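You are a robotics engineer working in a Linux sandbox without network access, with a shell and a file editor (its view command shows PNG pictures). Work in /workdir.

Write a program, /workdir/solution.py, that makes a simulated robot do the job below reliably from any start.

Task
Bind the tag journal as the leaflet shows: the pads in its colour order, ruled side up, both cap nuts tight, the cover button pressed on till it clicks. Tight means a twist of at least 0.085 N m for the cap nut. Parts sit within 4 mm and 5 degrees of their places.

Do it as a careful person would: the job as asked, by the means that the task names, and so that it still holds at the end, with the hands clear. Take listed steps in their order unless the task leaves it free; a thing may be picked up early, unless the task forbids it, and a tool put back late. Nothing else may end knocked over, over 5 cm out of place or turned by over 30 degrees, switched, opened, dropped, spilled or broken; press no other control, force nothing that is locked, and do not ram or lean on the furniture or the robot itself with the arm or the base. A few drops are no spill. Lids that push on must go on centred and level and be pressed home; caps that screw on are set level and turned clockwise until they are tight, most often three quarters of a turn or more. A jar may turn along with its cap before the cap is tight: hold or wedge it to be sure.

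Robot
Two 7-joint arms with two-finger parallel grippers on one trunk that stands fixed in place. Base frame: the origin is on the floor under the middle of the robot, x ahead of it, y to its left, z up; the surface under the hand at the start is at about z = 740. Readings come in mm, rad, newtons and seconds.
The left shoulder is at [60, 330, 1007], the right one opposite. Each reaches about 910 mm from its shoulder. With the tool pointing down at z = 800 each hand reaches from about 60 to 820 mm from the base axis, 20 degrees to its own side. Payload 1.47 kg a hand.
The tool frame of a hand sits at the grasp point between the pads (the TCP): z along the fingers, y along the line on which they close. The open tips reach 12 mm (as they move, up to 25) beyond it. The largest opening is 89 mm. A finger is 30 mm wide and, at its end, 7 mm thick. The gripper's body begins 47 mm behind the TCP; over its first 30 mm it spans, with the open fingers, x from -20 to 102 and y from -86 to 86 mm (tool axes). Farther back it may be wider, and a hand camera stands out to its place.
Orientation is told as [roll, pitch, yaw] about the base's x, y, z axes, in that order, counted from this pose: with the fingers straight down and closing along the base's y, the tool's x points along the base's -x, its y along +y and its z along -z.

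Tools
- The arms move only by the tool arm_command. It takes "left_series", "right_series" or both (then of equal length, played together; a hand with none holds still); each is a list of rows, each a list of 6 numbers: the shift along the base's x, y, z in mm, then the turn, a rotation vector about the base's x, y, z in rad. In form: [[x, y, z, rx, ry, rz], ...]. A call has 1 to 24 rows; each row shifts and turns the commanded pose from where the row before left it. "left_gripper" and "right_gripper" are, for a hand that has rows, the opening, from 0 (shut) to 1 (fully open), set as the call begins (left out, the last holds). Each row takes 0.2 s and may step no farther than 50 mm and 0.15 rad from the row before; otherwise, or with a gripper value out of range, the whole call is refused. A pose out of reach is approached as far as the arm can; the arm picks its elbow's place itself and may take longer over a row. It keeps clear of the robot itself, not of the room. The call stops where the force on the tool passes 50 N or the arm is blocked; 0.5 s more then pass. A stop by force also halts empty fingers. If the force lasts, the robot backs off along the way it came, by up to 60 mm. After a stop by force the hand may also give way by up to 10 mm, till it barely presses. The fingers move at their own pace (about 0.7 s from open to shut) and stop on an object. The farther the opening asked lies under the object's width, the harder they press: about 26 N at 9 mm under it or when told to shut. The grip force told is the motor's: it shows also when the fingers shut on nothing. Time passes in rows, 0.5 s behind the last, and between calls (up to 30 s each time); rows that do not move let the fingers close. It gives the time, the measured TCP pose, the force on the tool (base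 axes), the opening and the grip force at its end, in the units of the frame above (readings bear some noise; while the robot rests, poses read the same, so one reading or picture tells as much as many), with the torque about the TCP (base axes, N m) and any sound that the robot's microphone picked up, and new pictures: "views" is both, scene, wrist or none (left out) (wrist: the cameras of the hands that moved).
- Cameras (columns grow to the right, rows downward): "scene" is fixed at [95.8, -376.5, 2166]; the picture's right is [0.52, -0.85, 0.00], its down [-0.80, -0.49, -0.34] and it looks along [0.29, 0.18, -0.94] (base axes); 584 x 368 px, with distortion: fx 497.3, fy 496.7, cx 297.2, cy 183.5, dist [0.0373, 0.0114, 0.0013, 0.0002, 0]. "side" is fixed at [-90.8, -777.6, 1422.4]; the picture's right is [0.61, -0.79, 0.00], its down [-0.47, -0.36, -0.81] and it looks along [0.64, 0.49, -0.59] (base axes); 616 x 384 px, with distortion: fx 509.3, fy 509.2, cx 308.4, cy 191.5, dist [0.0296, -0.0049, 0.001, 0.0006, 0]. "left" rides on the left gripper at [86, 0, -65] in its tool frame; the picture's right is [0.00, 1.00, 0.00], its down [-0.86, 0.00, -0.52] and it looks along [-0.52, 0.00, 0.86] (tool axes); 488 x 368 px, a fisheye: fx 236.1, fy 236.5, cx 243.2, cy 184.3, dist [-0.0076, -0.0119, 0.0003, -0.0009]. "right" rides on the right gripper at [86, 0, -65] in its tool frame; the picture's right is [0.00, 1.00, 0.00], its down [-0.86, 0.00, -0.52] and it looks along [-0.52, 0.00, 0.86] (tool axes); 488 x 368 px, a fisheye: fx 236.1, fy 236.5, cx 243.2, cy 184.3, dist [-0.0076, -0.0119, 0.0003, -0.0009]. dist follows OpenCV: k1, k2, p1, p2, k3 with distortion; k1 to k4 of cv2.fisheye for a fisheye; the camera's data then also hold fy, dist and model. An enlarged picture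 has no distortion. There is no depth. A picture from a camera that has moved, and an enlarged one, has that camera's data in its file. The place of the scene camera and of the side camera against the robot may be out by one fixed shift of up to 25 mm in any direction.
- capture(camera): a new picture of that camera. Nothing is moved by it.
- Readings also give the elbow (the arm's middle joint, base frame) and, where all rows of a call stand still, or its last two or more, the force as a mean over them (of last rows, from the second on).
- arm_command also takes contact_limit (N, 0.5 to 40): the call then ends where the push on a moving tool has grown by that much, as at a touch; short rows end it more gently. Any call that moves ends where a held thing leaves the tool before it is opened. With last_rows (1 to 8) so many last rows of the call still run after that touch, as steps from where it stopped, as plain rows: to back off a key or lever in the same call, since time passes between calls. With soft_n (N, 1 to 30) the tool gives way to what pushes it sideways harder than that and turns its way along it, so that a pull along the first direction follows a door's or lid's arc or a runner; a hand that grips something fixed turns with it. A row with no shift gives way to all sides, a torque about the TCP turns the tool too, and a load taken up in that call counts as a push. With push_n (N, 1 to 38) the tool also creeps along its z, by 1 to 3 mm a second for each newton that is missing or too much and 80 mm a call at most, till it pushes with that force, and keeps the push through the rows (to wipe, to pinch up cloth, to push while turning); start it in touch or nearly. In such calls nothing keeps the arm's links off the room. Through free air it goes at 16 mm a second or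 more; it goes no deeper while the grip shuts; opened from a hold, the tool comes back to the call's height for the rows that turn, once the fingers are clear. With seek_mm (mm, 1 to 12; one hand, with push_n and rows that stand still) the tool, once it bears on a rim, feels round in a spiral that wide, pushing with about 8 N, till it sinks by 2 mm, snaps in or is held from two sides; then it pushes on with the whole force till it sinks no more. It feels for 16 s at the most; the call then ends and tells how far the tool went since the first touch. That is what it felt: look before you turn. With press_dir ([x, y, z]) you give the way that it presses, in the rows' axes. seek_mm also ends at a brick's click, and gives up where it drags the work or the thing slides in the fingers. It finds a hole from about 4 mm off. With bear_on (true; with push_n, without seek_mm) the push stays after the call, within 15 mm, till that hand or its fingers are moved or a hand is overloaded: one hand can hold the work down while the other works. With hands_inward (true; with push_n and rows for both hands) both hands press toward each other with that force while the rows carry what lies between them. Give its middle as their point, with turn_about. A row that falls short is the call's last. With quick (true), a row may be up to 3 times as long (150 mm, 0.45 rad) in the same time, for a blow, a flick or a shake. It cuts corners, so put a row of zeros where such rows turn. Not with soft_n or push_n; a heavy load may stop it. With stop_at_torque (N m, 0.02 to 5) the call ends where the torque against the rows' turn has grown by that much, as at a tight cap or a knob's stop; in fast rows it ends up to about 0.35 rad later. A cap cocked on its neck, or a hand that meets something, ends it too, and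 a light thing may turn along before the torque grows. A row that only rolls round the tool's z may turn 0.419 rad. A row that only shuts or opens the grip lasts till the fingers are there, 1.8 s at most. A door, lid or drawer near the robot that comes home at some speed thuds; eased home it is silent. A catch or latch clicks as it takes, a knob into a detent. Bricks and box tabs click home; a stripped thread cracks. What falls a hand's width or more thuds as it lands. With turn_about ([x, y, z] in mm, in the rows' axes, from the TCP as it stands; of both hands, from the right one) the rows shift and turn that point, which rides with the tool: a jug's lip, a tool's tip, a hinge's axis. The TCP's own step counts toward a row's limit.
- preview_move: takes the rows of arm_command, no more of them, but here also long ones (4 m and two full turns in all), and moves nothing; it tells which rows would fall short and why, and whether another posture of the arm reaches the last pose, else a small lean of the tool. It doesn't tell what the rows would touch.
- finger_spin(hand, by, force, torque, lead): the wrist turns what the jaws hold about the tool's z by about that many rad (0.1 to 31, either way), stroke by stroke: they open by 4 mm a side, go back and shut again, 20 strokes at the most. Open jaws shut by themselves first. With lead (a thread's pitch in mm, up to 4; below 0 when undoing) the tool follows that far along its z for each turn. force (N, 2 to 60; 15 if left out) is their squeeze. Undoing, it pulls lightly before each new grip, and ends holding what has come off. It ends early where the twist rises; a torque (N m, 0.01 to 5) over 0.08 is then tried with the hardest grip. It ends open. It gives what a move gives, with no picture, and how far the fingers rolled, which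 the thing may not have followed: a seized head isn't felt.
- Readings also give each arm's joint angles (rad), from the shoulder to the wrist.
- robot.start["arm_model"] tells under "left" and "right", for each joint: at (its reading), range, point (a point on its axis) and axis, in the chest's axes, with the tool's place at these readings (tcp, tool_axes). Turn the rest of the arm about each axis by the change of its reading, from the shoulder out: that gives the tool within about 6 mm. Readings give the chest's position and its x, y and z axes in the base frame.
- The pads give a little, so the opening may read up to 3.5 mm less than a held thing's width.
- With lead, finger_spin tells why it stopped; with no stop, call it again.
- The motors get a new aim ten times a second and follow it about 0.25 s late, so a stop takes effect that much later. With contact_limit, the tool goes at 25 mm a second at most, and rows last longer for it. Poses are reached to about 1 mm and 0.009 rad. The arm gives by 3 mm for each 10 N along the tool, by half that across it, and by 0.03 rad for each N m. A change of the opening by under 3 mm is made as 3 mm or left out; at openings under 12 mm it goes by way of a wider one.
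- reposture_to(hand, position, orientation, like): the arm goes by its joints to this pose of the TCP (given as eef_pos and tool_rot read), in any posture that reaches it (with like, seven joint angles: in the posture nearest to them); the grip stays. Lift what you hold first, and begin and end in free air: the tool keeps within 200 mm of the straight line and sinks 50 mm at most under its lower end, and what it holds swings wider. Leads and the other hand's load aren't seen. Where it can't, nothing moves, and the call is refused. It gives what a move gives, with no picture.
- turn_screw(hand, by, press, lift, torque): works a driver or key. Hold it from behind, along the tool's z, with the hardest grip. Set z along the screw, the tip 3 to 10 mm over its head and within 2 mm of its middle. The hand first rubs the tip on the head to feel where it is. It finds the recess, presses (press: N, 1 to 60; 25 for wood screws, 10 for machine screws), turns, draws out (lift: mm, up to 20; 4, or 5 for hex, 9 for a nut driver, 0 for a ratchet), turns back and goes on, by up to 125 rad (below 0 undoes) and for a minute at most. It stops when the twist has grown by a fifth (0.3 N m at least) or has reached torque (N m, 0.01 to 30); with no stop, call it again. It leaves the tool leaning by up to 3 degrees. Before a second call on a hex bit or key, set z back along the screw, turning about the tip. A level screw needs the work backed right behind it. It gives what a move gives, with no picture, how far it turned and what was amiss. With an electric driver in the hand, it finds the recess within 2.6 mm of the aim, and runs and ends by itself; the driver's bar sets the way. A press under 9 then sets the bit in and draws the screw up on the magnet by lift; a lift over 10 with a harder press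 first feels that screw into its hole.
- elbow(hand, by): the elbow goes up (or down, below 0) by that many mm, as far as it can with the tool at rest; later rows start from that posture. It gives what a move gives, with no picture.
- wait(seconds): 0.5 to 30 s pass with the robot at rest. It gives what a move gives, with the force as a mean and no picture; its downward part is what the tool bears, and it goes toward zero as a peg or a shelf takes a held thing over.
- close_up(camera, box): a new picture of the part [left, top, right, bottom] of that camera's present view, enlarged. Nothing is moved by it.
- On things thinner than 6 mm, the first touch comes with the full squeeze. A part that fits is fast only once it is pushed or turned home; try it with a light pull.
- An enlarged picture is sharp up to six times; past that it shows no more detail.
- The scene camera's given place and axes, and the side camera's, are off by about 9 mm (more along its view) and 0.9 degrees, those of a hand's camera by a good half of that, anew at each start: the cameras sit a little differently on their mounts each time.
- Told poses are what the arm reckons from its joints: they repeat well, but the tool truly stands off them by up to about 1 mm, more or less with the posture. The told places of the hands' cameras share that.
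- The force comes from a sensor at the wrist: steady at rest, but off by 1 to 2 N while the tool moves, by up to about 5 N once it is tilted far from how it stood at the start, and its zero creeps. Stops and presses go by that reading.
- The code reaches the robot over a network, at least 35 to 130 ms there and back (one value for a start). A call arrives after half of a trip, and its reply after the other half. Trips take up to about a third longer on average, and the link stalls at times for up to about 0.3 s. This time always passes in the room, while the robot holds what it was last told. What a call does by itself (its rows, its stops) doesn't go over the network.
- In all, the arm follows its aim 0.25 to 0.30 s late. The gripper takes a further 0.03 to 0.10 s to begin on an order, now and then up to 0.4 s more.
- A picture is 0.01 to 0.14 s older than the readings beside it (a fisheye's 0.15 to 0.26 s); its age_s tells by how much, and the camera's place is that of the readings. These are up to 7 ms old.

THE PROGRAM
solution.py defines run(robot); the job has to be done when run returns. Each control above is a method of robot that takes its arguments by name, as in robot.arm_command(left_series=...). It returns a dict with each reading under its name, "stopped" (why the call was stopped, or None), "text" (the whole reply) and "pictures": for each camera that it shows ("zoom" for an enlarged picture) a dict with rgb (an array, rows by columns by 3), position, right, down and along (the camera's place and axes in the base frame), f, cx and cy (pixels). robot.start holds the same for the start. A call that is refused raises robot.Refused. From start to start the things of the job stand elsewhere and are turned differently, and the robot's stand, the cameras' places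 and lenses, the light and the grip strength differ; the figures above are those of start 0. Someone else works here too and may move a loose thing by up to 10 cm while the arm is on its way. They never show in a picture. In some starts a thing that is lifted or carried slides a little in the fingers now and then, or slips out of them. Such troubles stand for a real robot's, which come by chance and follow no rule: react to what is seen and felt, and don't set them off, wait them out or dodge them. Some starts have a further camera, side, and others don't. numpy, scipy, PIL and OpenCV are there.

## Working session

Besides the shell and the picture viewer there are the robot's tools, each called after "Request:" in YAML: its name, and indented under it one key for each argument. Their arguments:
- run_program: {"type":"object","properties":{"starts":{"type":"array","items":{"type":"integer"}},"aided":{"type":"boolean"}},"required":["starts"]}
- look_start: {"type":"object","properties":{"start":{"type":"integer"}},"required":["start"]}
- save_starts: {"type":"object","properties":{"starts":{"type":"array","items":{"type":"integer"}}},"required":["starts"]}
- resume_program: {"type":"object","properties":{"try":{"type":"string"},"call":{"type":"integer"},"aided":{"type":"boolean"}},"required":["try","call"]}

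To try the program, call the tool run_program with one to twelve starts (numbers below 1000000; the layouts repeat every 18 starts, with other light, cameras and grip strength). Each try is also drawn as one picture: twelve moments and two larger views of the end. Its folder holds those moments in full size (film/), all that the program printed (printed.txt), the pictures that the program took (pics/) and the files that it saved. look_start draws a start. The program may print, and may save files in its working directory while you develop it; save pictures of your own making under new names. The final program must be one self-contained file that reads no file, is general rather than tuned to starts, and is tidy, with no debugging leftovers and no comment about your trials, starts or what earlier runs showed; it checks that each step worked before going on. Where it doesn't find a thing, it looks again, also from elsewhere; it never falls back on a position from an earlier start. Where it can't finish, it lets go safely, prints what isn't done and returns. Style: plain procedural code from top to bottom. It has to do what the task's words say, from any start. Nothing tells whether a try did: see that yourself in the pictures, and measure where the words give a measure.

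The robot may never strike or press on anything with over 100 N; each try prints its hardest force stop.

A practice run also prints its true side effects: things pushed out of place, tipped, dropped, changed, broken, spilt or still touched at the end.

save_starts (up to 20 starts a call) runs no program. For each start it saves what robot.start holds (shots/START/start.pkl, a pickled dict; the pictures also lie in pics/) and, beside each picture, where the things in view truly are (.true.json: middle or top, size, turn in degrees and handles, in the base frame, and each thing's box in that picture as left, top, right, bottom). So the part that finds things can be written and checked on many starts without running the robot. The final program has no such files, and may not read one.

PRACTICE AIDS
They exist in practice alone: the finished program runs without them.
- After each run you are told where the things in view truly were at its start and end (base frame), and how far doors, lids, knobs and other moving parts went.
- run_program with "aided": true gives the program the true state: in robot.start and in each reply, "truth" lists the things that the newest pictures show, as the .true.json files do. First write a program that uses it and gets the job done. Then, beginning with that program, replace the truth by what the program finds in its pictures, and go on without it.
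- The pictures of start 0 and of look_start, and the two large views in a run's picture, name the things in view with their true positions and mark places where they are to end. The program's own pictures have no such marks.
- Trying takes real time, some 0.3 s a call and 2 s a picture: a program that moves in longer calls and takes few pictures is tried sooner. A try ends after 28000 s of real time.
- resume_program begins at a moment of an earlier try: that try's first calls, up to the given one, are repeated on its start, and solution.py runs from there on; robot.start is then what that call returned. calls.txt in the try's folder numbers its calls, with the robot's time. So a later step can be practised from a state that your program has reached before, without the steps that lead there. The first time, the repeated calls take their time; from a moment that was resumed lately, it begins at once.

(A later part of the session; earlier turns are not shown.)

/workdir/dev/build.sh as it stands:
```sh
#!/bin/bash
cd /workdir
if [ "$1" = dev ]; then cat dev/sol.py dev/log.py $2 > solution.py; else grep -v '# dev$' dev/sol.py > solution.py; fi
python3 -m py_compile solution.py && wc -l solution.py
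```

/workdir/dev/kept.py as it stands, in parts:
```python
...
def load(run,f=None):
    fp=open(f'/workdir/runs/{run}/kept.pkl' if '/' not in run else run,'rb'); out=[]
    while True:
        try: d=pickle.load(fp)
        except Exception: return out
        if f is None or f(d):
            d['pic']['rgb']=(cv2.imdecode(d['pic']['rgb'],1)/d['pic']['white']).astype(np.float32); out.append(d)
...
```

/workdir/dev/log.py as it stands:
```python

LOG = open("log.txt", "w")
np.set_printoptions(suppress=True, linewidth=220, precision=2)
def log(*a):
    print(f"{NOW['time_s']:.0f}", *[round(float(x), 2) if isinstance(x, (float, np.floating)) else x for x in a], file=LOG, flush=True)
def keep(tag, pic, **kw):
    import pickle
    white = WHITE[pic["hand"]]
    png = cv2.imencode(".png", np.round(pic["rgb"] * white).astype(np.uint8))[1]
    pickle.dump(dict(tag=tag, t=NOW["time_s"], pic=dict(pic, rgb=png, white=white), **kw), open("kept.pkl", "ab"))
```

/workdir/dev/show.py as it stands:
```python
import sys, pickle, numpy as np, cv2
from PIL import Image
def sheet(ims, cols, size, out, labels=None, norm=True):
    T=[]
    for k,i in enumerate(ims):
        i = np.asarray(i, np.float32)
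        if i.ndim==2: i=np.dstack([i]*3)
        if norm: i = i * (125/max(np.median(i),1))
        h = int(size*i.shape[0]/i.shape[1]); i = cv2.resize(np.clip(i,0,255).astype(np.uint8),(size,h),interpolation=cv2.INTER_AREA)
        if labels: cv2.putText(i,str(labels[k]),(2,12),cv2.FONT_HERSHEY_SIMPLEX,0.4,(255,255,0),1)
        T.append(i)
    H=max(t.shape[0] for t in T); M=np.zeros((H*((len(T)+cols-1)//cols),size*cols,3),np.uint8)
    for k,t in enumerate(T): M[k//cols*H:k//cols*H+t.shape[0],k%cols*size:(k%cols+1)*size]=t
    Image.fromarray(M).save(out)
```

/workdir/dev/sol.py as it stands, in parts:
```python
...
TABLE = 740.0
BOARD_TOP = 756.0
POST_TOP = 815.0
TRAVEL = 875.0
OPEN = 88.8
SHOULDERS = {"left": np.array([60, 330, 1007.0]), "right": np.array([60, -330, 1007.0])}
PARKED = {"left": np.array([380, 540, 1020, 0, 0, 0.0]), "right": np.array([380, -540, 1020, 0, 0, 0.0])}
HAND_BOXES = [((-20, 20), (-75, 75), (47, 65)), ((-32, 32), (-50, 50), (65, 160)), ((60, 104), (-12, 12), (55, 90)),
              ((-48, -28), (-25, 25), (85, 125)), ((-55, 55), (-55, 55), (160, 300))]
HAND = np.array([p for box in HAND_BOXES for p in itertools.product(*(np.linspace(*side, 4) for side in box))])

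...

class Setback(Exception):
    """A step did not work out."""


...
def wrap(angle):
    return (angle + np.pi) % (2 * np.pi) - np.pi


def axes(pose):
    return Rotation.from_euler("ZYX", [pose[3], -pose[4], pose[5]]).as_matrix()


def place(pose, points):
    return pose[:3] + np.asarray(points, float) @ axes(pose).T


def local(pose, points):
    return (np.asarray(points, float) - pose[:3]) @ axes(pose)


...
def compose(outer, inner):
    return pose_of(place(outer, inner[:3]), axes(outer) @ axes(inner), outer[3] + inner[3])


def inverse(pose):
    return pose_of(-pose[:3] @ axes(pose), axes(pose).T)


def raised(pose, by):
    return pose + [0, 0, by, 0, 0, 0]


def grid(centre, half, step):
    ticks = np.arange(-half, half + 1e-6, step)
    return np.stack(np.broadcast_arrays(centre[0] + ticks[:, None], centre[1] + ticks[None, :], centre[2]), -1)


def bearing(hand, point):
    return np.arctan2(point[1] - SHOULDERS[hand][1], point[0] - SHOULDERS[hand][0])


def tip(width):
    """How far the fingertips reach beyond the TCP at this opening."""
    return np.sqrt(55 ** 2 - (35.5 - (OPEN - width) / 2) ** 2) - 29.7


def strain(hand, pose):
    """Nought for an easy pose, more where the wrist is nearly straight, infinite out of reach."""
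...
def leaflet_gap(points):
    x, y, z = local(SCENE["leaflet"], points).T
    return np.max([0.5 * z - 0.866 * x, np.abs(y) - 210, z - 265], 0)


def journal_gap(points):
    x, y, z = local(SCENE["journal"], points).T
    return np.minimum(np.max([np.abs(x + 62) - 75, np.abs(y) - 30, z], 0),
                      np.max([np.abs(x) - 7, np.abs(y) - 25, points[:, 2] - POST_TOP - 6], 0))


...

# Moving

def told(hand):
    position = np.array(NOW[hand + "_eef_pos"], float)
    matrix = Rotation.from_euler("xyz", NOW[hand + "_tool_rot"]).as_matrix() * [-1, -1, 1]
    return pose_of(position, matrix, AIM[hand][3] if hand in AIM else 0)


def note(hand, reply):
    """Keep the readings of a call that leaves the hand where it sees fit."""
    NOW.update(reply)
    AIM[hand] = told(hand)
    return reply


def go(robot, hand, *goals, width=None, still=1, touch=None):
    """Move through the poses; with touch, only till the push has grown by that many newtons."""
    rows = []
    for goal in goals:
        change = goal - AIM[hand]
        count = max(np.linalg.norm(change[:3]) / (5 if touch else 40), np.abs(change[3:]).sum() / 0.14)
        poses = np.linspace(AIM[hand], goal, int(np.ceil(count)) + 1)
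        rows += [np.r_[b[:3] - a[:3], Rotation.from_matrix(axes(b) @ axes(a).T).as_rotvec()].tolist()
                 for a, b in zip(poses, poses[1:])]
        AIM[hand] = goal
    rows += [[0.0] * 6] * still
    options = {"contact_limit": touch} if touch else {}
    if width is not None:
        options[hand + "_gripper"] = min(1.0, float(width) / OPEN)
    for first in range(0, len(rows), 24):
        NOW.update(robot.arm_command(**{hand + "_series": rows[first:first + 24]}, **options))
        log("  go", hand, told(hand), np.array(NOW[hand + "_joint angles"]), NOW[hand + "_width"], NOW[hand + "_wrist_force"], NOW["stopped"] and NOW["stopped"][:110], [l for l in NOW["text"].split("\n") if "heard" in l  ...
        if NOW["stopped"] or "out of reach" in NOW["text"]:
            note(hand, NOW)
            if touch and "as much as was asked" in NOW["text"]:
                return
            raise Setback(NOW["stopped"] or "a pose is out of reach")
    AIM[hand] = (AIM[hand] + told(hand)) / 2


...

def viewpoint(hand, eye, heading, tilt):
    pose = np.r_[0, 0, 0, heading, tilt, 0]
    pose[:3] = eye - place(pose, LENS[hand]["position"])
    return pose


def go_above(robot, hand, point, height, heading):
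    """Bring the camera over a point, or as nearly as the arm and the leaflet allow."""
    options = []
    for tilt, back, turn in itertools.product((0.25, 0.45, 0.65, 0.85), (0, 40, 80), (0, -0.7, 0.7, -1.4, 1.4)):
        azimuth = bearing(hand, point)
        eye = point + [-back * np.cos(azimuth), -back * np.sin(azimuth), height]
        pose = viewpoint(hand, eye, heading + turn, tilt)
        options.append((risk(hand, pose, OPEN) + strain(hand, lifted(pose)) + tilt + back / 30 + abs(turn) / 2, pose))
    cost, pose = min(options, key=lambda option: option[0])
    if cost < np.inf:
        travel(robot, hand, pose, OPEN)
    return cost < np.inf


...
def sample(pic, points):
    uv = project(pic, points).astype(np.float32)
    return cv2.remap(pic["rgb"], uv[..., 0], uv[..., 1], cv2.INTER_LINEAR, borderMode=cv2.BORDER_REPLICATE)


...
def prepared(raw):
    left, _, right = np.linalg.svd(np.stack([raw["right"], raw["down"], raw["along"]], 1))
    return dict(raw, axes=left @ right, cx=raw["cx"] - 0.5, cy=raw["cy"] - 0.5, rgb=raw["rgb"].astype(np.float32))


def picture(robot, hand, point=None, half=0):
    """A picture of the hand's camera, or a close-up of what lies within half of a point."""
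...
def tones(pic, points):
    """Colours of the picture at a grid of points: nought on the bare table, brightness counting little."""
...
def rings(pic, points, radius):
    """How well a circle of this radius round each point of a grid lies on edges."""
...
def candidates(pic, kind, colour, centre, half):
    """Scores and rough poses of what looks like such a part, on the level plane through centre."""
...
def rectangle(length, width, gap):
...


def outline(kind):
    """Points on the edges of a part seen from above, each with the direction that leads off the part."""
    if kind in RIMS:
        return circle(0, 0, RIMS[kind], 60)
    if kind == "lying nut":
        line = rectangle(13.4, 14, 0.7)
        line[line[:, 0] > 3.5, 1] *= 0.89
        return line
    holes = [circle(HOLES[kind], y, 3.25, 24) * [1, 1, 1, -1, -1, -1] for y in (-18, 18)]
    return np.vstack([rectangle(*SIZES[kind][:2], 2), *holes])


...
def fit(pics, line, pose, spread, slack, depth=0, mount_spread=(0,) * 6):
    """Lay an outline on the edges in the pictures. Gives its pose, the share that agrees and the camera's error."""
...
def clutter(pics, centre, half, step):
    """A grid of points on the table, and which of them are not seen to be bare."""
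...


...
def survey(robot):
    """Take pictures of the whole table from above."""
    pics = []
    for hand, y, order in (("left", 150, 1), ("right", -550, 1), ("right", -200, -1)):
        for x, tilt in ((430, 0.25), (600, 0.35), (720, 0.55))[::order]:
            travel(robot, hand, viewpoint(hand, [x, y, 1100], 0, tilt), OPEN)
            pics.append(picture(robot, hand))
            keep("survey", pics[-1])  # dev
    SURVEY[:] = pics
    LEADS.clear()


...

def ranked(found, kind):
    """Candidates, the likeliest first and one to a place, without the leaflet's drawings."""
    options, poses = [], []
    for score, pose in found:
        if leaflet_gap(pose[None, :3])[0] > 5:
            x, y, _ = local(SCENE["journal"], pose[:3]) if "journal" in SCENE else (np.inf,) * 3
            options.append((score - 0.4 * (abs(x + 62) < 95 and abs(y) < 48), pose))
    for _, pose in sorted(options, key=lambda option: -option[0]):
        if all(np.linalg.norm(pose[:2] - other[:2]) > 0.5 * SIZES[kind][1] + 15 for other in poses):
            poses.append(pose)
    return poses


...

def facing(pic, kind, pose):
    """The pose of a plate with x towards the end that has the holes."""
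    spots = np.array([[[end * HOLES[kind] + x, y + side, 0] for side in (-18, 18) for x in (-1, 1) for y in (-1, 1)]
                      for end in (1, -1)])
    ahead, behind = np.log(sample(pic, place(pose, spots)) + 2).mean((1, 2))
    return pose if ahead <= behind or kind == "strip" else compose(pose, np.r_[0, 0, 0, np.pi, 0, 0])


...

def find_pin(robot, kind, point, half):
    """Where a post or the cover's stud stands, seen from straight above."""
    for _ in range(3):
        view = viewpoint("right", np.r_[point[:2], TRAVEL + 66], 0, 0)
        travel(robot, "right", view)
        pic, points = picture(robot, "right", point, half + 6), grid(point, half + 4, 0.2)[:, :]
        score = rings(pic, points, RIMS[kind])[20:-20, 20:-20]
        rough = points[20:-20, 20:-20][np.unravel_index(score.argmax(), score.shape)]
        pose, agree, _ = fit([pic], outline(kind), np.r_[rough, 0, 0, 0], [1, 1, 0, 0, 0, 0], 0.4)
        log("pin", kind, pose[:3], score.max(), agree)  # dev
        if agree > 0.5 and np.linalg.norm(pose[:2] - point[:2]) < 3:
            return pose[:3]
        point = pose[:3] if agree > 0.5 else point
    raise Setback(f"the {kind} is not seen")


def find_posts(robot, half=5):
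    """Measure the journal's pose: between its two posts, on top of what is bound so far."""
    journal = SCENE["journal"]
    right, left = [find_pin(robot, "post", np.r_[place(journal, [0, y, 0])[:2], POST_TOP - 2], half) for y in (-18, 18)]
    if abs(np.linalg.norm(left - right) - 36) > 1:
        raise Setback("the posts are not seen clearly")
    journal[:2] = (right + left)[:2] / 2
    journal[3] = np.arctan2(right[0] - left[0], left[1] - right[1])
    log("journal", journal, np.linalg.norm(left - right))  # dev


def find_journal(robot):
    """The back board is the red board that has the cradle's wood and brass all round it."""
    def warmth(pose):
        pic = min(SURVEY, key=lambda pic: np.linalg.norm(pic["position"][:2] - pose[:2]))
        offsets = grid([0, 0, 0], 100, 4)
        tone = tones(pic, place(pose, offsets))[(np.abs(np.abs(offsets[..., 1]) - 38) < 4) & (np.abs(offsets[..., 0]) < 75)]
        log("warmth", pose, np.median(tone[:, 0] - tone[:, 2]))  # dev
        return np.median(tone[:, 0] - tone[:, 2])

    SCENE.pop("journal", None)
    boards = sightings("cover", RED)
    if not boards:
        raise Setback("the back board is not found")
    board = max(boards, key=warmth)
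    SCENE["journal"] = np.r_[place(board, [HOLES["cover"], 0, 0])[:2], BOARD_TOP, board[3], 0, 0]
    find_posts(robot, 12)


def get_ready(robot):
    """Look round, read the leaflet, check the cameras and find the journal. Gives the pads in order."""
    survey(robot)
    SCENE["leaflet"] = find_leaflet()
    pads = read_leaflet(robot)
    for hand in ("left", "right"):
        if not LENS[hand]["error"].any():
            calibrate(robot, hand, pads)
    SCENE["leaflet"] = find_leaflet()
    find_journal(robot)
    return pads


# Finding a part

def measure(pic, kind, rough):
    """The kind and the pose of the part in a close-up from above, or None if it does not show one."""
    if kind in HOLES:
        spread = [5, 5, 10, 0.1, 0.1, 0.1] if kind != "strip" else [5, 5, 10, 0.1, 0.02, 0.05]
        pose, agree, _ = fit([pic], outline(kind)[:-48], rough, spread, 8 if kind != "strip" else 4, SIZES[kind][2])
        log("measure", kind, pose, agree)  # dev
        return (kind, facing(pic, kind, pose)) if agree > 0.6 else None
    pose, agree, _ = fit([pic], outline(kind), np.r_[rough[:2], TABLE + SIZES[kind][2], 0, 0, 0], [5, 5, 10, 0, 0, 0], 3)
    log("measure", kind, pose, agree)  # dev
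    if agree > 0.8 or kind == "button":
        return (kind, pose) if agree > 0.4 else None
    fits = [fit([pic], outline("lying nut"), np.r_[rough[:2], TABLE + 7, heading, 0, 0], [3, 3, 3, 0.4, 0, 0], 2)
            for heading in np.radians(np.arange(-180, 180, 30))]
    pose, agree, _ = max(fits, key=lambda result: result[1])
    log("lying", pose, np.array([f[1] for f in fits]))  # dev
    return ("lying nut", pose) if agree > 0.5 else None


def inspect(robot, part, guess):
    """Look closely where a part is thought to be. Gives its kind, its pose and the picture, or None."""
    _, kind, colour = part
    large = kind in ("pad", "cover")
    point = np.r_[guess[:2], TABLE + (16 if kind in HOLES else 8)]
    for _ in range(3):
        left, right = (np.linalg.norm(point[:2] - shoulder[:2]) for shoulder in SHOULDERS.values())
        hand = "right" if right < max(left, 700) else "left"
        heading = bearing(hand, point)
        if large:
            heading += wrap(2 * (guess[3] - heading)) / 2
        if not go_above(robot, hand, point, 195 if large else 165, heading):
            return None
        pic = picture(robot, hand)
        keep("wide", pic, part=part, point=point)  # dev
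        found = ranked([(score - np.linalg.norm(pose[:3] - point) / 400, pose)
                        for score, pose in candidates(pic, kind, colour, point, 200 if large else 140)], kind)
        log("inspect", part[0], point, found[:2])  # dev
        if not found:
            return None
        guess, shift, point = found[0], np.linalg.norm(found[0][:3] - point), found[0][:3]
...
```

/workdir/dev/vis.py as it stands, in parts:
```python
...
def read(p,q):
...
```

```bash
cd /workdir && cp dev/sol.py dev/sol_v1.py && python3 - <<'E'
import re
s=open('dev/sol.py').read()
def between(a,b):
    i=s.index(a); j=s.index(b,i); return i,j
def rep(a,b,new):
    global s
    i,j=between(a,b); s=s[:i]+new+s[j:]
def sub(a,new):
    global s
    assert s.count(a)==1,(a,s.count(a)); s=s.replace(a,new)

rep('HAND = np.array(','class Setback','''HAND = np.array([p for box in HAND_BOXES for p in itertools.product(*(np.linspace(*side, 5) for side in box))])
UNSEEN = np.array([5000, 0, TABLE, 0, 0, 0])

# Length, width and height of the top outline of each kind of part.
SIZES = {"pad": (147, 56, 6), "cover": (150, 58, 4), "strip": (24, 58, 5), "button": (22, 22, 8.5),
         "nut": (14, 14, 13), "lying nut": (14, 14, 7), "upturned nut": (14, 14, 14)}
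# Where the fingertips go: ahead of the part's middle and above its underside.
HOLDS = {"pad": (3.5, 0.3), "cover": (4, 0.3), "strip": (-4, 0.7), "button": (0, 2.5),
         "nut": (0, 4), "lying nut": (10, 1), "upturned nut": (10, 4)}
HOLES = {"pad": 61.5, "cover": 62.0, "strip": 0.0}
RIMS = {"nut": 6.25, "button": 10.85, "post": 2.62, "stud": 2.3}
RED, BRASS, BLACK = np.array([0.32, -0.45, -0.38]), np.array([0.36, 0.11, -0.65]), np.array([-0.2, -0.25, -0.27])

NOW = {}      # the robot's latest readings
AIM = {}      # the pose last commanded, by hand
LENS = {}     # each hand's camera, in the hand's frame
WHITE = {}    # each camera's colour cast
HELD = {}     # the kind of part that a hand holds, and its pose in the hand's frame
SURVEY = []   # the latest pictures of the whole table
LEADS = {}    # where to look for a part, by name
CAPPED = []   # the posts that have their nut
FAILED = []   # poses at which taking or setting down a part did not work
SCENE = {"leaflet": UNSEEN, "journal": UNSEEN}


''')

rep('def journal_gap','# Moving','''def beside_journal(points):
    x, y, _ = local(SCENE["journal"], points).T
    return np.maximum(np.abs(x + 62) - 75, np.abs(y) - 30)


def journal_gap(points):
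    x, y, z = local(SCENE["journal"], points).T
    return np.minimum(np.maximum(beside_journal(points), z),
                      np.max([np.abs(x) - 7, np.abs(y) - 25, points[:, 2] - POST_TOP - 6], 0))


def resting(kind, point):
    """The point at about the height that such a part has there, on the table or on the journal."""
    if beside_journal(point[:3]) < 4:
        return np.r_[point[:2], SCENE["journal"][2] + 8]
    return np.r_[point[:2], TABLE + (16 if kind in HOLES else 8)]


def finger_points(width):
    across = [side * (width / 2 + thick) for side in (-1, 1) for thick in (0, 7, 14)]
    return np.array(list(itertools.product((-15, -5, 5, 15), across, (-tip(width), 0, 20, 40))))


def risk(hand, pose, width):
    """What speaks against a pose: strain on the arm, nearness to leaflet and journal, earlier failures."""
    points = place(pose, np.vstack([HAND, finger_points(width)]))
    gap = min(leaflet_gap(points).min() - 8, journal_gap(points).min() + 2)
    failures = sum(np.linalg.norm(pose[:3] - old[:3]) < 8 and np.cos(2 * (pose[3] - old[3])) > 0.7 for old in FAILED)
    return strain(hand, pose) + max(0, 15 - gap) / 8 + 3 * failures if gap > 0 else np.inf


''')

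rep('def go(robot','def viewpoint','''def steps(start, end, length):
    change = end - start
    count = max(np.linalg.norm(change[:3]) / length, np.abs(change[3:]).sum() / 0.14)
    return np.linspace(start, end, int(np.ceil(count - 1e-6)) + 1)


def go(robot, hand, *goals, width=None, still=1, touch=None):
    """Move through the poses; with touch, only till the push has grown by that many newtons."""
    rows = []
    for goal in goals:
        poses = steps(AIM[hand], goal, 5 if touch else 40)
        rows += [np.r_[b[:3] - a[:3], Rotation.from_matrix(axes(b) @ axes(a).T).as_rotvec()].tolist()
                 for a, b in zip(poses, poses[1:])]
        AIM[hand] = goal
    rows += [[0.0] * 6] * still
    options = {"contact_limit": touch} if touch else {}
    if width is not None:
        options[hand + "_gripper"] = min(1.0, float(width) / OPEN)
    for first in range(0, len(rows), 24):
        NOW.update(robot.arm_command(**{hand + "_series": rows[first:first + 24]}, **options))
        log("  go", hand, told(hand), np.array(NOW[hand + "_joint angles"]), NOW[hand + "_width"], NOW[hand + "_wrist_force"], NOW["stopped"] and NOW["stopped"][:110], [l for l in NOW["text"].split("\\n") if "heard" in l or "reach" in l])  # dev
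        if NOW["stopped"] or "out of reach" in NOW["text"]:
            note(hand, NOW)
            if touch and "as much as was asked" in NOW["text"]:
                return
            raise Setback((NOW["stopped"] or "a pose is out of reach").split(";")[0])
    AIM[hand] = (AIM[hand] + told(hand)) / 2


def lifted(hand, pose):
    """The pose raised clear of the things on the table; a held part stays low, so that it cannot fall far."""
    if hand not in HELD:
        return raised(pose, max(0, TRAVEL - pose[2]))
    kind, held = HELD[hand]
    length, width, height = SIZES[kind]
    underside = place(held, rectangle(length, width, 6)[:, :3] - [0, 0, height])
    points = place(pose, np.vstack([HAND, finger_points(width), underside]))
    floor = np.clip(POST_TOP + 45 - 2 * beside_journal(points), TABLE + 38, POST_TOP + 15)
    return raised(pose, max(0, (floor - points[:, 2]).max()))


def drawn_back(pose):
    """The pose, if need be taken back towards the robot till the hand can pass the leaflet."""
    beyond = local(SCENE["leaflet"], pose[:3])[0] + 60
    return pose - max(0, beyond) * np.r_[axes(SCENE["leaflet"])[:, 0], 0, 0, 0]


def park(robot, hand):
    """Take the hand out of the way and give the arm its usual posture back."""
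    if np.linalg.norm(AIM[hand][:3] - PARKED[hand][:3]) > 5:
        high = raised(AIM[hand], max(0, TRAVEL + 60 - AIM[hand][2]))
        go(robot, hand, lifted(hand, AIM[hand]), drawn_back(high))
        reply = robot.reposture_to(hand=hand, position=PARKED[hand][:3].tolist(), orientation=[0, 0, np.pi],
                                   like=[-0.5, -0.3, 0, 2.3, 0, 1.2, -0.5])
        AIM[hand] = PARKED[hand]
        note(hand, reply)
        log("  park", hand, told(hand), np.array(NOW[hand + "_joint angles"]), NOW["stopped"])  # dev


def travel(robot, hand, goal, width=None, still=4):
    """Go to a pose over the tops of things, with the other hand out of the way."""
    park(robot, "left" if hand == "right" else "right")
    start = AIM[hand]
    near = np.linalg.norm(goal[:2] - start[:2]) < 30 and abs(goal[3] - start[3]) < 0.2
    corners = [start, goal] if near else [start, drawn_back(start), drawn_back(goal), goal]
    way = [lifted(hand, pose) for a, b in zip(corners, corners[1:]) for pose in steps(a, b, 30)]
    go(robot, hand, *way, goal, width=width, still=still)


''')
sub('strain(hand, lifted(pose)) + tilt','strain(hand, lifted(hand, pose)) + tilt')
sub('''    if kind == "lying nut":
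        line = rectangle(13.4, 14, 0.7)
        line[line[:, 0] > 3.5, 1] *= 0.89
        return line
''','')

rep('def ranked','def facing','''def spot(pic, kind, colour, centre, half):
    """Candidates on the table and on the journal, without the leaflet's drawings and the nuts that are on."""
    found = []
    for level in {resting(kind, point)[2] for point in (-UNSEEN, SCENE["journal"])}:
        for score, pose in candidates(pic, kind, colour, [*centre[:2], level], half):
            sight = np.linspace(pose[:3], pic["position"], 60)
            if (resting(kind, pose)[2] == level and leaflet_gap(sight).min() > 5 and beside_posts(sight)
                    and (kind in HOLES or journal_gap(sight)[sight[:, 2] < SCENE["journal"][2]].min(initial=9) > 3)):
                found.append((score, pose))
    return found


def beside_posts(sight):
    return all(np.linalg.norm(sight - post, axis=1).min() > 11 for post in CAPPED)


def ranked(found, kind):
    """Candidates, the likeliest first and one to a place."""
    poses = []
    for _, pose in sorted(found, key=lambda option: -option[0]):
        if all(np.linalg.norm(pose[:2] - other[:2]) > 0.5 * SIZES[kind][1] + 15 for other in poses):
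            poses.append(pose)
    return poses


def sightings(kind, colour):
    """Where the survey shows something like this part."""
    return ranked([found for pic in SURVEY for found in spot(pic, kind, colour, pic["position"], 260)], kind)[:5]


''')

rep('def find_pin','def find_posts','''def find_pin(robot, kind, point, half):
    """Where a post or the cover's stud stands, seen from straight above."""
    for height in (66, 50, 80, 66):
        travel(robot, "right", viewpoint("right", np.r_[point[:2], TRAVEL + height], 0, 0))
        pic, points = picture(robot, "right", point, half + 6), grid(point, half + 4, 0.2)
        score = rings(pic, points, RIMS[kind])[20:-20, 20:-20]
        rough = points[20:-20, 20:-20][np.unravel_index(score.argmax(), score.shape)]
        pose, agree, _ = fit([pic], outline(kind), np.r_[rough, 0, 0, 0], [1, 1, 0, 0, 0, 0], 0.4)
        log("pin", kind, pose[:3], score.max(), agree)  # dev
        if score.max() > 0.5 and agree > 0.65:
            if np.linalg.norm(pose[:2] - point[:2]) < 3:
                return pose[:3]
            point = pose[:3]
    raise Setback(f"the {kind} is not seen")


''')

rep('def find_journal','def get_ready','''def warmth(pose):
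    """How warm in colour the survey shows the surroundings of a board."""
    pic = min(SURVEY, key=lambda pic: np.linalg.norm(pic["position"][:2] - pose[:2]))
    offsets = grid([0, 0, 0], 100, 4)
    beside = (np.abs(np.abs(offsets[..., 1]) - 38) < 4) & (np.abs(offsets[..., 0]) < 75)
    return np.median(tones(pic, place(pose, offsets))[beside] @ [1, 0, -1])


def find_journal(robot):
    """The back board is the red board that has the cradle's wood and brass all round it."""
    SCENE["journal"] = UNSEEN
    boards = sightings("cover", RED)
    if not boards:
        raise Setback("the back board is not found")
    board = max(boards, key=warmth)
    SCENE["journal"] = np.r_[place(board, [HOLES["cover"], 0, 0])[:2], BOARD_TOP, board[3], 0, 0]
    find_posts(robot, 12)


''')

s=s[:s.index('# Finding a part')]+'''# Finding a part

def nut_stance(pic, rough):
    """Whether a nut stands, lies (its knurls show, x towards the cap) or is upturned, and its rough pose."""
    points = grid(rough, 20, 0.2)
    level = cv2.GaussianBlur(np.log(sample(pic, points) + 2), (0, 0), 1)
    brass = cv2.morphologyEx((level[..., 1] - level[..., 2] > 0.5).astype(np.uint8), cv2.MORPH_OPEN, np.ones((5, 5)))
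    blobs = [cv2.convexHull(blob) for blob in cv2.findContours(brass, cv2.RETR_EXTERNAL, cv2.CHAIN_APPROX_SIMPLE)[0]]
    if not blobs:
        return None, None
    blob = max(blobs, key=cv2.contourArea)
    (column, row), radius = cv2.minEnclosingCircle(blob)
    log("blob", cv2.contourArea(blob) / 25, radius / 5)  # dev
    if not (radius / 5 < 11.5 and cv2.contourArea(blob) / 25 > 90):
        return None, None
    pose = np.r_[points[round(row), round(column)], 0, 0, 0]
    light, distance = level[..., 1], np.linalg.norm(points - pose[:3], axis=-1)
    gx, gy = np.gradient(light, 0.2)
    stripes = ((gx + 1j * gy) ** 2)[distance < 4.5].mean()
    hollow = light[(distance > 3.5) & (distance < 5.5)].mean() - light[distance < 2].mean()
    log("stance", abs(stripes), hollow)  # dev
    if hollow > 0.6:
        return "upturned nut", pose
    if abs(stripes) < 0.04:
        return "nut", pose
    pose[3] = np.angle(-stripes) / 2
    x, y, _ = np.moveaxis(local(pose, points), -1, 0)
    knurls = np.abs(gy * np.cos(pose[3]) - gx * np.sin(pose[3]))
    ahead, behind = (knurls[(np.abs(x - end) < 1) & (np.abs(y) < 4)].mean() for end in (5, -5))
    log("ends", ahead, behind)  # dev
    pose[3] += np.pi * (ahead > behind)
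    return "lying nut", pose


def measure(pics, kind, rough):
    """The kind and the pose of the part in close-ups from above, or None if they do not show one."""
    if kind == "nut":
        kind, rough = nut_stance(pics[0], rough)
        keep("stance", pics[0], kind=kind, rough=rough)  # dev
        if kind != "nut":
            return kind and (kind, raised(rough, SIZES[kind][2] - 8))
    if kind in HOLES:
        line, spread, slack, depth = outline(kind)[:-48], [5, 5, 10, 0.1, 0.1, 0.1], SIZES[kind][0] / 30 + 3, SIZES[kind][2]
    else:
        line, spread, slack, depth = outline(kind), [5, 5, 10, 0, 0.1, 0.1], 2, 0
    fits = []
    for rise in (0, 8, -8, 16):
        pose, _, _ = fit(pics[:1], line, raised(rough, rise), np.multiply(spread, [1, 1, len(pics) == 1, 1, 1, 1]), slack, depth)
        fits.append(fit(pics, line, pose, spread, slack, depth))
        if fits[-1][1] > 0.85:
            break
    pose, agree, _ = max(fits, key=lambda result: result[1])
    log("measure", kind, pose, np.array([f[1] for f in fits]))  # dev
    if agree > (0.6 if kind in HOLES else 0.45):
        return kind, facing(pics[0], kind, pose) if kind in HOLES else pose
    return None


def inspect(robot, part, guess):
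    """Look closely where a part is thought to be. Gives its kind, its pose and a picture, or None."""
    _, kind, colour = part
    large = kind in ("pad", "cover")
    for _ in range(3):
        point = resting(kind, guess)
        left, right = (np.linalg.norm(point[:2] - shoulder[:2]) for shoulder in SHOULDERS.values())
        hand = "right" if right < max(left, 700) else "left"
        heading = bearing(hand, point)
        if large:
            heading += wrap(2 * (guess[3] - heading)) / 2
        if not go_above(robot, hand, point, 195 if large else 165, heading):
            return None
        pic = picture(robot, hand)
        keep("wide", pic, part=part, point=point)  # dev
        found = ranked([(score - np.linalg.norm(pose[:2] - point[:2]) / 400, pose)
                        for score, pose in spot(pic, kind, colour, point, 200 if large else 140)], kind)
        log("inspect", part[0], point, [f[:4] for f in found[:2]])  # dev
        if not found:
            return None
        guess = found[0]
        if np.linalg.norm(guess[:3] - point) < 12:
            pics = [picture(robot, hand, guess[:3], 88 if large else 42)]
            aside = place(np.r_[point, heading, 0, 0], [-15, 50, 0])
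            if not large and go_above(robot, hand, aside, 165, heading):
                pics.append(picture(robot, hand, guess[:3], 42))
            result = measure(pics, kind, guess)
            return result and (*result, pics[0])
    return None


def locate(robot, part):
    """Follow the leads to a part, then what the survey shows, then a new survey."""
    name, kind, colour = part
    leads = LEADS.setdefault(name, [])
    for source in ("leads", "survey", "new survey"):
        if source == "new survey":
            survey(robot)
        if source != "leads":
            leads += sightings(kind, colour)
        while leads:
            result = inspect(robot, part, leads.pop(0))
            if result:
                leads[:] = [result[1]]
                return result
    raise Setback("it is not found")


# Handling a part

def grasps(kind, pose, pic):
    """Ways to take a part, as (cost, hand, hand's pose, part's pose, whether it can go straight on)."""
    length, width, height = SIZES[kind]
    usual, above = HOLDS[kind]
    if kind in HOLES and pose[2] > TABLE + 23:
        above = 1.8
    points, busy = clutter([pic], pose, 50, 1)
    sided = kind in HOLES or kind == "lying nut"
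    turns = np.radians(np.arange(-180, 180, 180 if kind in HOLES else 90 if sided else 15))
    shifts = [(tilt, usual) for tilt in (0, 0.3, 0.45, 0.6, 0.75)] + [(0, side * (10 + length // 10)) for side in (-1, 1)]
    for hand, turn, (tilt, ahead) in itertools.product(SHOULDERS, turns, shifts):
        turned = compose(pose, np.r_[0, 0, 0, turn, 0, 0])
        askew = bool(turn != 0 and sided and kind != "strip")
        corner = min(15, 2 / np.tan(tilt)) if tilt else 15 - ahead
        grasp = compose(turned, compose(np.r_[-corner, 0, above - height, 0, tilt, 0], np.r_[15, 0, tip(width), 0, 0, 0]))
        grasp[3] = bearing(hand, grasp) + wrap(grasp[3] - bearing(hand, grasp))
        plain = tilt == 0 and ahead == usual and not askew
        direct = plain and hand == "right" and (kind in HOLES or kind in RIMS)
        cells = np.round(place(grasp, finger_points(width + 12)[::4])[:, :2] - points[0, 0, :2]).astype(int).clip(0, 100)
        cost = (risk(hand, grasp, width + 12) + strain(hand, lifted(hand, grasp)) + 2 * tilt + askew
                + (not plain) + (not direct) + (hand == "left") + 0.1 * abs(grasp[3] - bearing(hand, grasp))
                + 4 * busy[cells[:, 0], cells[:, 1]].mean() * (kind not in HOLES))
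        yield cost, hand, grasp, pose if askew else turned, direct


def pick_up(robot, hand, kind, pose, grasp):
    width = SIZES[kind][1]
    FAILED.append(grasp)
    travel(robot, hand, raised(grasp, 24), width + 12, still=1)
    go(robot, hand, grasp, touch=5)
    short = told(hand)[2] - grasp[2]
    go(robot, hand, raised(AIM[hand], 1.0 * (short > 1.5)), width=width - 9, still=4)
    log("pick", kind, hand, grasp, short, NOW[hand + "_width"])  # dev
    if abs(NOW[hand + "_width"] - width) > 3.5:
        go(robot, hand, width=max(width, NOW[hand + "_width"]) + 12, still=3)
        raise Setback("the fingers did not close on it")
    FAILED.pop()
    HELD[hand] = kind, compose(inverse(told(hand)), pose)


def holds(hand):
    return hand in HELD and NOW[hand + "_width"] > SIZES[HELD[hand][0]][1] - 4


def let_go(robot, hand):
    go(robot, hand, raised(AIM[hand], 0.5))
    go(robot, hand, width=NOW[hand + "_width"] + 10, still=3)
    del HELD[hand]
    go(robot, hand, lifted(hand, AIM[hand]))


def put_aside(robot, hand):
    """Set the held part down on a free part of the table, tipping a toppled nut over. Gives its pose there."""
    kind, held = HELD[hand]
    tilt = np.clip(-held[4] * np.cos(held[3]), -0.3, 0.75)
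    if kind.endswith(" nut") and abs(wrap(held[3])) + abs(held[4]) < 0.15:
        tilt = 1.1
    points, busy = clutter(SURVEY, [440, -100], 240, 4)
    room = cv2.distanceTransform(np.pad(~busy, 1).astype(np.uint8), cv2.DIST_L2, 5)[1:-1, 1:-1] * 4
    lowest = 15 * np.sin(abs(tilt)) + tip(SIZES[kind][1]) * np.cos(tilt)
    wanted = min(room.max(), 100 if SIZES[kind][0] > 100 or tilt > 1 else 60)
    options = []
    for spot, gap in zip(points[::5, ::5].reshape(-1, 3), room[::5, ::5].ravel()):
        for heading in (-1.9, -1.4, -0.7, 0, 0.7, 1.4) if gap > 0.6 * wanted else ():
            pose = np.r_[spot[:2], TABLE + lowest, heading, tilt, 0]
            cost = (risk(hand, pose, 60) + strain("right", np.r_[pose[:3], wrap(heading + held[3]), 0, 0])
                    + max(0, wanted - gap) / 10 + np.linalg.norm(pose[:2] - AIM[hand][:2]) / 400
                    + (hand == "left") * max(0, -40 - spot[1]) / 20 + max(0, 340 - spot[0]) / 40
                    + 0.4 * abs(abs(heading - bearing(hand, spot)) - 1.3 * (tilt > 0.2)))
            options.append((cost, pose))
    _, pose = min(options, key=lambda option: option[0])
    FAILED.append(pose)
    travel(robot, hand, raised(pose, 30), still=1)
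    go(robot, hand, raised(pose, -2), touch=4)
    log("aside", hand, pose, told(hand)[2] - pose[2])  # dev
    FAILED.pop()
    let_go(robot, hand)
    return compose(pose, held)


def in_hand(robot):
    """Look how the part sits in the right hand, where it may have slid."""
    kind, expected = HELD["right"]
    plate, hand, line = kind in HOLES, told("right"), outline(kind)
    if plate:
        x, y, _ = place(expected, line[:, :3]).T
        line = line[(x > 25) | (np.abs(y) < 24) & (x > -15)]
    pose = compose(hand, expected)
    pic = picture(robot, "right", place(pose, [HOLES.get(kind, 0), 0, 0]), 40 if plate else 20)
    fits = []
    for x, z, tilt in ((0, 0, 0), (0, -4, 0), (0, 4, 0), (5, 0, 0), (-5, 0, 0), (0, 0, 0.1), (0, 0, -0.1)):
        fits.append(fit([pic], line, compose(pose, np.r_[x, 0, z, 0, tilt, 0]), [2, 2, 2, 0.03 * plate, 0.1, 0.02],
                        4 if plate else 2, SIZES[kind][2] * plate))
        if fits[-1][1] > 0.8:
            break
    pose, agree, _ = max(fits, key=lambda result: result[1])
    held = compose(inverse(hand), pose)
    log("in hand", kind, held, held - expected, np.array([f[1] for f in fits]))  # dev
    if agree < 0.6 or abs(held[4]) > (0.3 if plate else 0.15):
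        raise Setback("it does not sit in the fingers as it should")
    HELD["right"] = kind, held
    return held


def set_on(robot, target, point, pin_top):
    """Bring the held part over the pins and lower it, most exactly at the given point of its underside.

    Gives how far above the target it comes to bear, or minus infinity if it meets nothing.
    """
    kind, held = HELD["right"]
    hover = raised(target, pin_top + 5 - place(target, point)[2])
    travel(robot, "right", compose(raised(hover, 10), inverse(held)))
    held = in_hand(robot)
    if kind in RIMS:
        held = np.r_[place(held, point) - point, 0, 0, 0]
    for _ in range(5):
        go(robot, "right", compose(hover, inverse(held)))
        reached = compose(told("right"), held)
        miss = place(reached, point) - place(target, point)
        if np.linalg.norm(miss[:2]) < 0.35 and abs(reached[3] - target[3]) < 0.012:
            break
    log("line up", miss, reached[3:] - target[3:])  # dev
    go(robot, "right", raised(AIM["right"], -miss[2] - 5), still=0, touch=4)
    height = (place(compose(told("right"), held), point) - place(target, point))[2]
    log("lower", height, NOW["stopped"] is not None)  # dev
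    return height if NOW["stopped"] else -np.inf


# The steps of the leaflet

def seat(kind):
    """The pose that the next plate has when it is threaded on the posts."""
    return compose(SCENE["journal"], np.r_[-HOLES[kind], 0, SIZES[kind][2], 0, 0, 0])


def is_seated(kind, pose):
    holes = [[HOLES[kind], y, 0] for y in (-18, 18)]
    miss = place(pose, holes) - place(seat(kind), holes)
    return np.abs(miss[:, :2]).max() < 2.5 and np.abs(miss[:, 2]).max() < 4


def thread_plate(robot, kind):
    """Lower a pad, the cover or the strip over the posts and let go."""
    for _ in range(3):
        height = set_on(robot, seat(kind), np.array([HOLES[kind], 0, -SIZES[kind][2]]), POST_TOP)
        if -5 < height < POST_TOP - SCENE["journal"][2] - 5:
            return let_go(robot, "right")
        find_posts(robot)
    raise Setback("its holes do not go over the posts")


def set_nut(robot, post):
    """Stand the held cap nut on its post."""
    for leeway in (2, 2, 4):
        if -5 < set_on(robot, np.r_[post[:2], POST_TOP - 4 + 13, 0, 0, 0], np.array([0, 0, -13]), POST_TOP) < leeway:
            return
        post[:] = find_pin(robot, "post", post, 5)
    raise Setback("it does not go on its post")


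def tighten_nut(robot, post):
    """Turn the nut on its post till the twist has risen, and look that it is down on the strip."""
    go(robot, "right", width=22, still=3)
    del HELD["right"]
    for _ in range(7):
        go(robot, "right", np.r_[post[:2], max(AIM["right"][2], SCENE["journal"][2] + 25), AIM["right"][3], 0, 0])
        reply = note("right", robot.finger_spin(hand="right", by=12, force=15, torque=0.12, lead=0.8))
        log("spin", told("right"), reply["text"].split("\\n")[-3:])  # dev
        if reply["stopped"]:
            break
    down = np.r_[post[:2], SCENE["journal"][2] + 13, 0, 0, 0]
    go(robot, "right", np.r_[post[:2], down[2] + 20, AIM["right"][3], 0, 0], width=26, still=4)
    pose, agree, _ = fit([picture(robot, "right", down[:3], 20)], outline("nut"), down, [0.3, 0.3, 4, 0, 0, 0], 2)
    log("seated nut", pose - down, agree)  # dev
    if "torque asked for" not in (reply["stopped"] or "") or agree < 0.5 or abs(pose[2] - down[2]) > 2.5:
        raise Setback("it is not down and tight")
    CAPPED.append(post)


def press_button(robot, stud):
    """Press the held button on the cover's stud till it clicks."""
    for _ in range(2):
        if set_on(robot, np.r_[stud[:2], stud[2] - 3 + 8.5, 0, 0, 0], np.array([0, 0, -8.5]), stud[2] + 1) > -5:
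            for force in (13, 20, 28):
                reply = note("right", robot.arm_command(right_series=[[0.0] * 6] * 8, push_n=force))
                log("push", force, told("right"), reply["text"].split("\\n")[-2:])  # dev
                if "snap" in reply["text"] or "click" in reply["text"]:
                    return let_go(robot, "right")
        stud[:] = find_pin(robot, "stud", stud, 8)
    raise Setback("it does not click")


def find_target(robot, kind):
    """Measure what the next part goes on: both posts, the next bare post or the stud."""
    if kind == "button":
        return find_pin(robot, "stud", place(SCENE["journal"], [-97, 0, -2]), 8)
    if kind == "nut":
        return find_pin(robot, "post", np.r_[place(SCENE["journal"], [0, -18 if CAPPED else 18, 0])[:2], POST_TOP - 2], 5)
    return find_posts(robot)


def fit_part(robot, part, pin):
    """Fetch a part, by way of the table in front if the right hand cannot take it as it is, and put it on."""
    for _ in range(6):
        joints = NOW["right_joint angles"]
        if abs(joints[0]) > 1.6 or joints[5] < 0:
            park(robot, "right")
        kind, pose, pic = locate(robot, part)
        if kind in HOLES and is_seated(kind, pose):
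            log("seated", kind, pose - seat(kind))  # dev
            SCENE["journal"][2] += SIZES[kind][2]
            return
        cost, hand, grasp, pose, direct = min(grasps(kind, pose, pic), key=lambda option: option[0])
        log("grasp", part[0], cost, hand, grasp, direct)  # dev
        if cost == np.inf:
            raise Setback("it is out of reach")
        pick_up(robot, hand, kind, pose, grasp)
        if not direct:
            LEADS[part[0]][0] = put_aside(robot, hand)
            park(robot, hand)
        elif kind in HOLES:
            thread_plate(robot, kind)
            LEADS[part[0]][0] = seat(kind)
        elif kind == "button":
            return press_button(robot, pin)
        else:
            if np.linalg.norm(pose[:2] - pin[:2]) > 3:
                set_nut(robot, pin)
            LEADS[part[0]][0] = np.r_[pin, 0, 0, 0]
            return tighten_nut(robot, pin)
    raise Setback("it could not be brought to its place")


def clear_hands(robot, name):
    """Put down what is held, note where a part was left or lost, and take the hands away."""
    for hand in SHOULDERS:
        try:
            if hand in HELD:
                LEADS.setdefault(name, []).insert(0, put_aside(robot, hand) if holds(hand) else AIM[hand])
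        finally:
            if not holds(hand):
                HELD.pop(hand, None)
            park(robot, hand)


def persist(robot, name, step, *arguments):
    """Try a step till it works, getting the hands clear after each setback."""
    for attempt in range(9):
        try:
            if attempt:
                clear_hands(robot, name)
            return step(robot, *arguments)
        except (Setback, robot.Refused) as setback:
            print(f"{name}: {setback}")
            log("SETBACK", name, setback)  # dev
    raise Setback(name)


def run(robot):
    for hand in SHOULDERS:
        note(hand, robot.start)
        lens = prepared(robot.start["pictures"][hand])
        LENS[hand] = dict(lens, position=local(AIM[hand], lens["position"]), axes=axes(AIM[hand]).T @ lens["axes"],
                          error=np.zeros(6))
    todo = [("pads", "pad", None), ("cover", "cover", RED), ("strip", "strip", BLACK),
            ("first cap nut", "nut", BRASS), ("second cap nut", "nut", BRASS), ("button", "button", None)]
    try:
        persist(robot, "start", clear_hands, "start")
        todo[:1] = persist(robot, "looking round", get_ready)
        while todo:
            name, kind, _ = todo[0]
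            pin = persist(robot, name, find_target, kind)
            persist(robot, name, fit_part, todo[0], pin)
            del todo[0]
        print("The journal is bound.")
    except Setback:
        print("Not done:", ", ".join(name for name, _, _ in todo))
    try:
        persist(robot, "end", clear_hands, "end")
    except Setback:
        print("The hands could not be taken clear.")
'''
sub('''    SURVEY[:] = pics
    LEADS.clear()
''','''    SURVEY[:] = pics
''')
open('dev/sol.py','w').write(s)
E
cat > tmp/t2.py <<'E'
import sys; sys.path.insert(0,'dev')
from kept import *
import sol
sol.log=print
for r in ('018_start3','018_start7','018_start12'):
    for d in load(r,lambda d:d['tag']=='fit' and len(d['line'])==60 and abs(np.hypot(*d['line'][0,:2])-6.25)<.01):
        if d['pic']['f']>1000 and d['t'] not in (): 
            if round(d['t']) not in (556,610): continue
        rough=d['end'].copy(); rough[2]=748 if d['pic']['f']<1000 else 815
        print(r,round(d['t']), nut_stance(d['pic'],rough))
E
python3 tmp/t2.py
```

```text
blob 147.02 7.085414123535156
stance 0.0063975193 0.11098337
018_start3 379 ('nut', array([ 701.04, -305.44,  748.  ,    0.  ,    0.  ,    0.  ]))
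blob 154.48 7.258981323242187
stance 0.0061351736 0.13119364
018_start3 556 ('nut', array([ 626.82, -181.53,  815.  ,    0.  ,    0.  ,    0.  ]))
blob 144.14 6.9669944763183596
stance 0.010576791 0.09628439
018_start3 569 ('nut', array([ 716.78, -121.96,  748.  ,    0.  ,    0.  ,    0.  ]))
blob 156.68 7.294152069091797
stance 0.0055870824 0.12289429
018_start3 610 ('nut', array([ 626.48, -181.8 ,  815.  ,    0.  ,    0.  ,    0.  ]))
blob 298.78 14.596647644042969
018_start3 777 (None, None)
blob 293.06 14.37520751953125
018_start3 797 (None, None)
blob 144.84 6.979866790771484
stance 0.0017237777 0.07068062
018_start7 360 ('nut', array([702.82, -99.83, 748.  ,   0.  ,   0.  ,   0.  ]))
blob 143.82 7.0400840759277346
stance 0.011205551 0.105391026
018_start7 380 ('nut', array([779.25, -38.4 , 748.  ,   0.  ,   0.  ,   0.  ]))
blob 179.56 8.618516540527343
stance 0.26891553 -0.027603626
ends 0.22814783513956335 0.22310485503915523
018_start12 375 ('lying nut', array([615.96, -41.48, 748.  ,   3.22,   0.  ,   0.  ]))
blob 181.82 8.640489196777343
stance 0.27084693 -0.0316844
ends 0.24709250259914772 0.2206508598449203
018_start12 398 ('lying nut', array([616.01, -41.38, 748.  ,   3.22,   0.  ,   0.  ]))
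blob 178.76 8.618516540527343
stance 0.26586017 -0.026906967
ends 0.23499573301056514 0.20059838258957258
018_start12 417 ('lying nut', array([616.1 , -41.8 , 748.  ,   3.23,   0.  ,   0.  ]))
```

```bash
cd /workdir && cat > tmp/t3.py <<'E'
import sys; sys.path.insert(0,'dev')
from kept import *
ims=[]
for d in load('018_start12',lambda d:d['tag']=='fit' and len(d['line'])==60 and abs(np.hypot(*d['line'][0,:2])-6.25)<.01):
    rough=d['end'].copy(); rough[2]=748
    k,pose=nut_stance(d['pic'],rough)
    g=grid([0,0,0],10,0.1); im=sample(d['pic'],place(pose,g))
    ims.append(cv2.resize(np.clip(im*110/np.median(im),0,255).astype(np.uint8),None,fx=2,fy=2))
    L=cv2.GaussianBlur(np.log(im[...,1]+2),(0,0),2)
    gy=np.abs(np.gradient(L,0.1,axis=1))[:,60:141].mean(1)
    br=(np.log(im[...,1]+2)-np.log(im[...,2]+2)>0.5).sum(1)/10
    print(np.round(gy[20:181:10],2)); print(br[20:181:10])
cv2.imwrite('tmp/m.png',np.hstack(ims)[...,::-1])
E
python3 tmp/t3.py
```

```text
[0.12 0.14 0.34 0.25 0.32 0.37 0.47 0.5  0.51 0.51 0.52 0.49 0.45 0.15 0.19 0.13 0.03]
[ 0.   0.  11.4 14.  14.  14.  14.  14.  14.  14.  14.  14.  13.7 12.4 12.   7.4  0. ]
[0.13 0.15 0.38 0.27 0.33 0.4  0.47 0.47 0.52 0.54 0.49 0.46 0.43 0.17 0.2  0.13 0.05]
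[ 0.   0.  11.8 14.  14.  14.  14.  14.1 14.1 14.1 14.1 14.  13.8 12.5 12.   7.5  0. ]
[0.12 0.13 0.31 0.26 0.31 0.4  0.47 0.49 0.52 0.54 0.49 0.46 0.4  0.16 0.19 0.11 0.04]
[ 0.   0.  12.1 14.  14.  14.  14.1 14.  14.  13.9 14.  13.9 13.7 12.4 12.   6.8  0. ]
```

View /workdir/tmp/m.png

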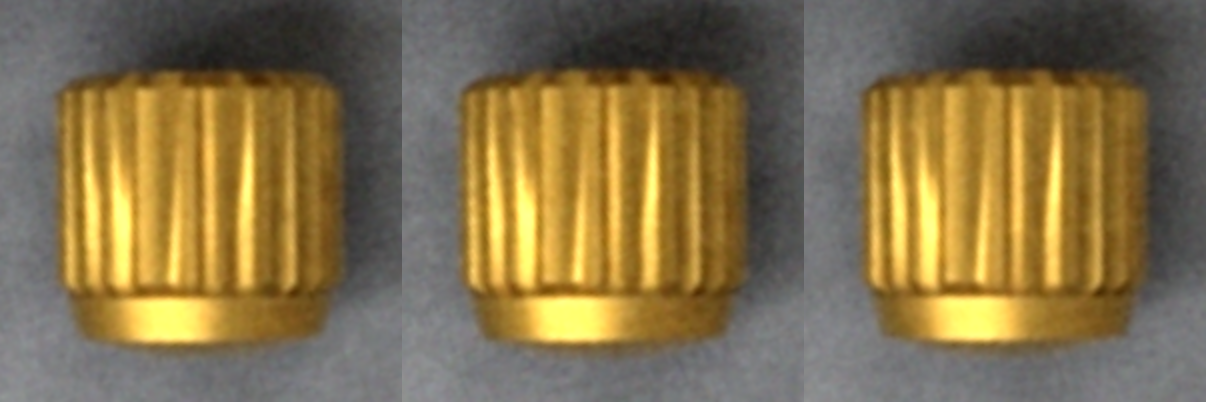

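```bash
cd /workdir && python3 - <<'E'
s=open('dev/sol.py').read()
i=s.index('    knurls = np.abs('); j=s.index('    return "lying nut", pose')
s=s[:i]+'''    x -= (x[brass > 0].min() + x[brass > 0].max()) / 2
    ahead, behind = (brass[(np.abs(x - end) < 0.6) & (np.abs(y) > 4)].sum() for end in (5.2, -5.2))
    log("ends", ahead, behind)  # dev
    pose[3] += np.pi * (ahead > behind)
'''+s[j:]
s=s.replace('''    pose = np.r_[points[round(row), round(column)], 0, 0, 0]
''','''    pose = np.r_[points[round(row), round(column)], 0, 0, 0]
    brass &= cv2.fillConvexPoly(np.zeros_like(brass), blob, 1)
''')
open('dev/sol.py','w').write(s)
E
python3 tmp/t2.py | tail -12; dev/build.sh dev
```

```text
blob 179.56 8.618516540527343
stance 0.26891553 -0.027603626
ends 174 123
018_start12 375 ('lying nut', array([615.96, -41.48, 748.  ,   3.22,   0.  ,   0.  ]))
blob 181.82 8.640489196777343
stance 0.27084693 -0.0316844
ends 175 125
018_start12 398 ('lying nut', array([616.01, -41.38, 748.  ,   3.22,   0.  ,   0.  ]))
blob 178.76 8.618516540527343
stance 0.26586017 -0.026906967
ends 174 125
018_start12 417 ('lying nut', array([616.1 , -41.8 , 748.  ,   3.23,   0.  ,   0.  ]))
1015 solution.py
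```

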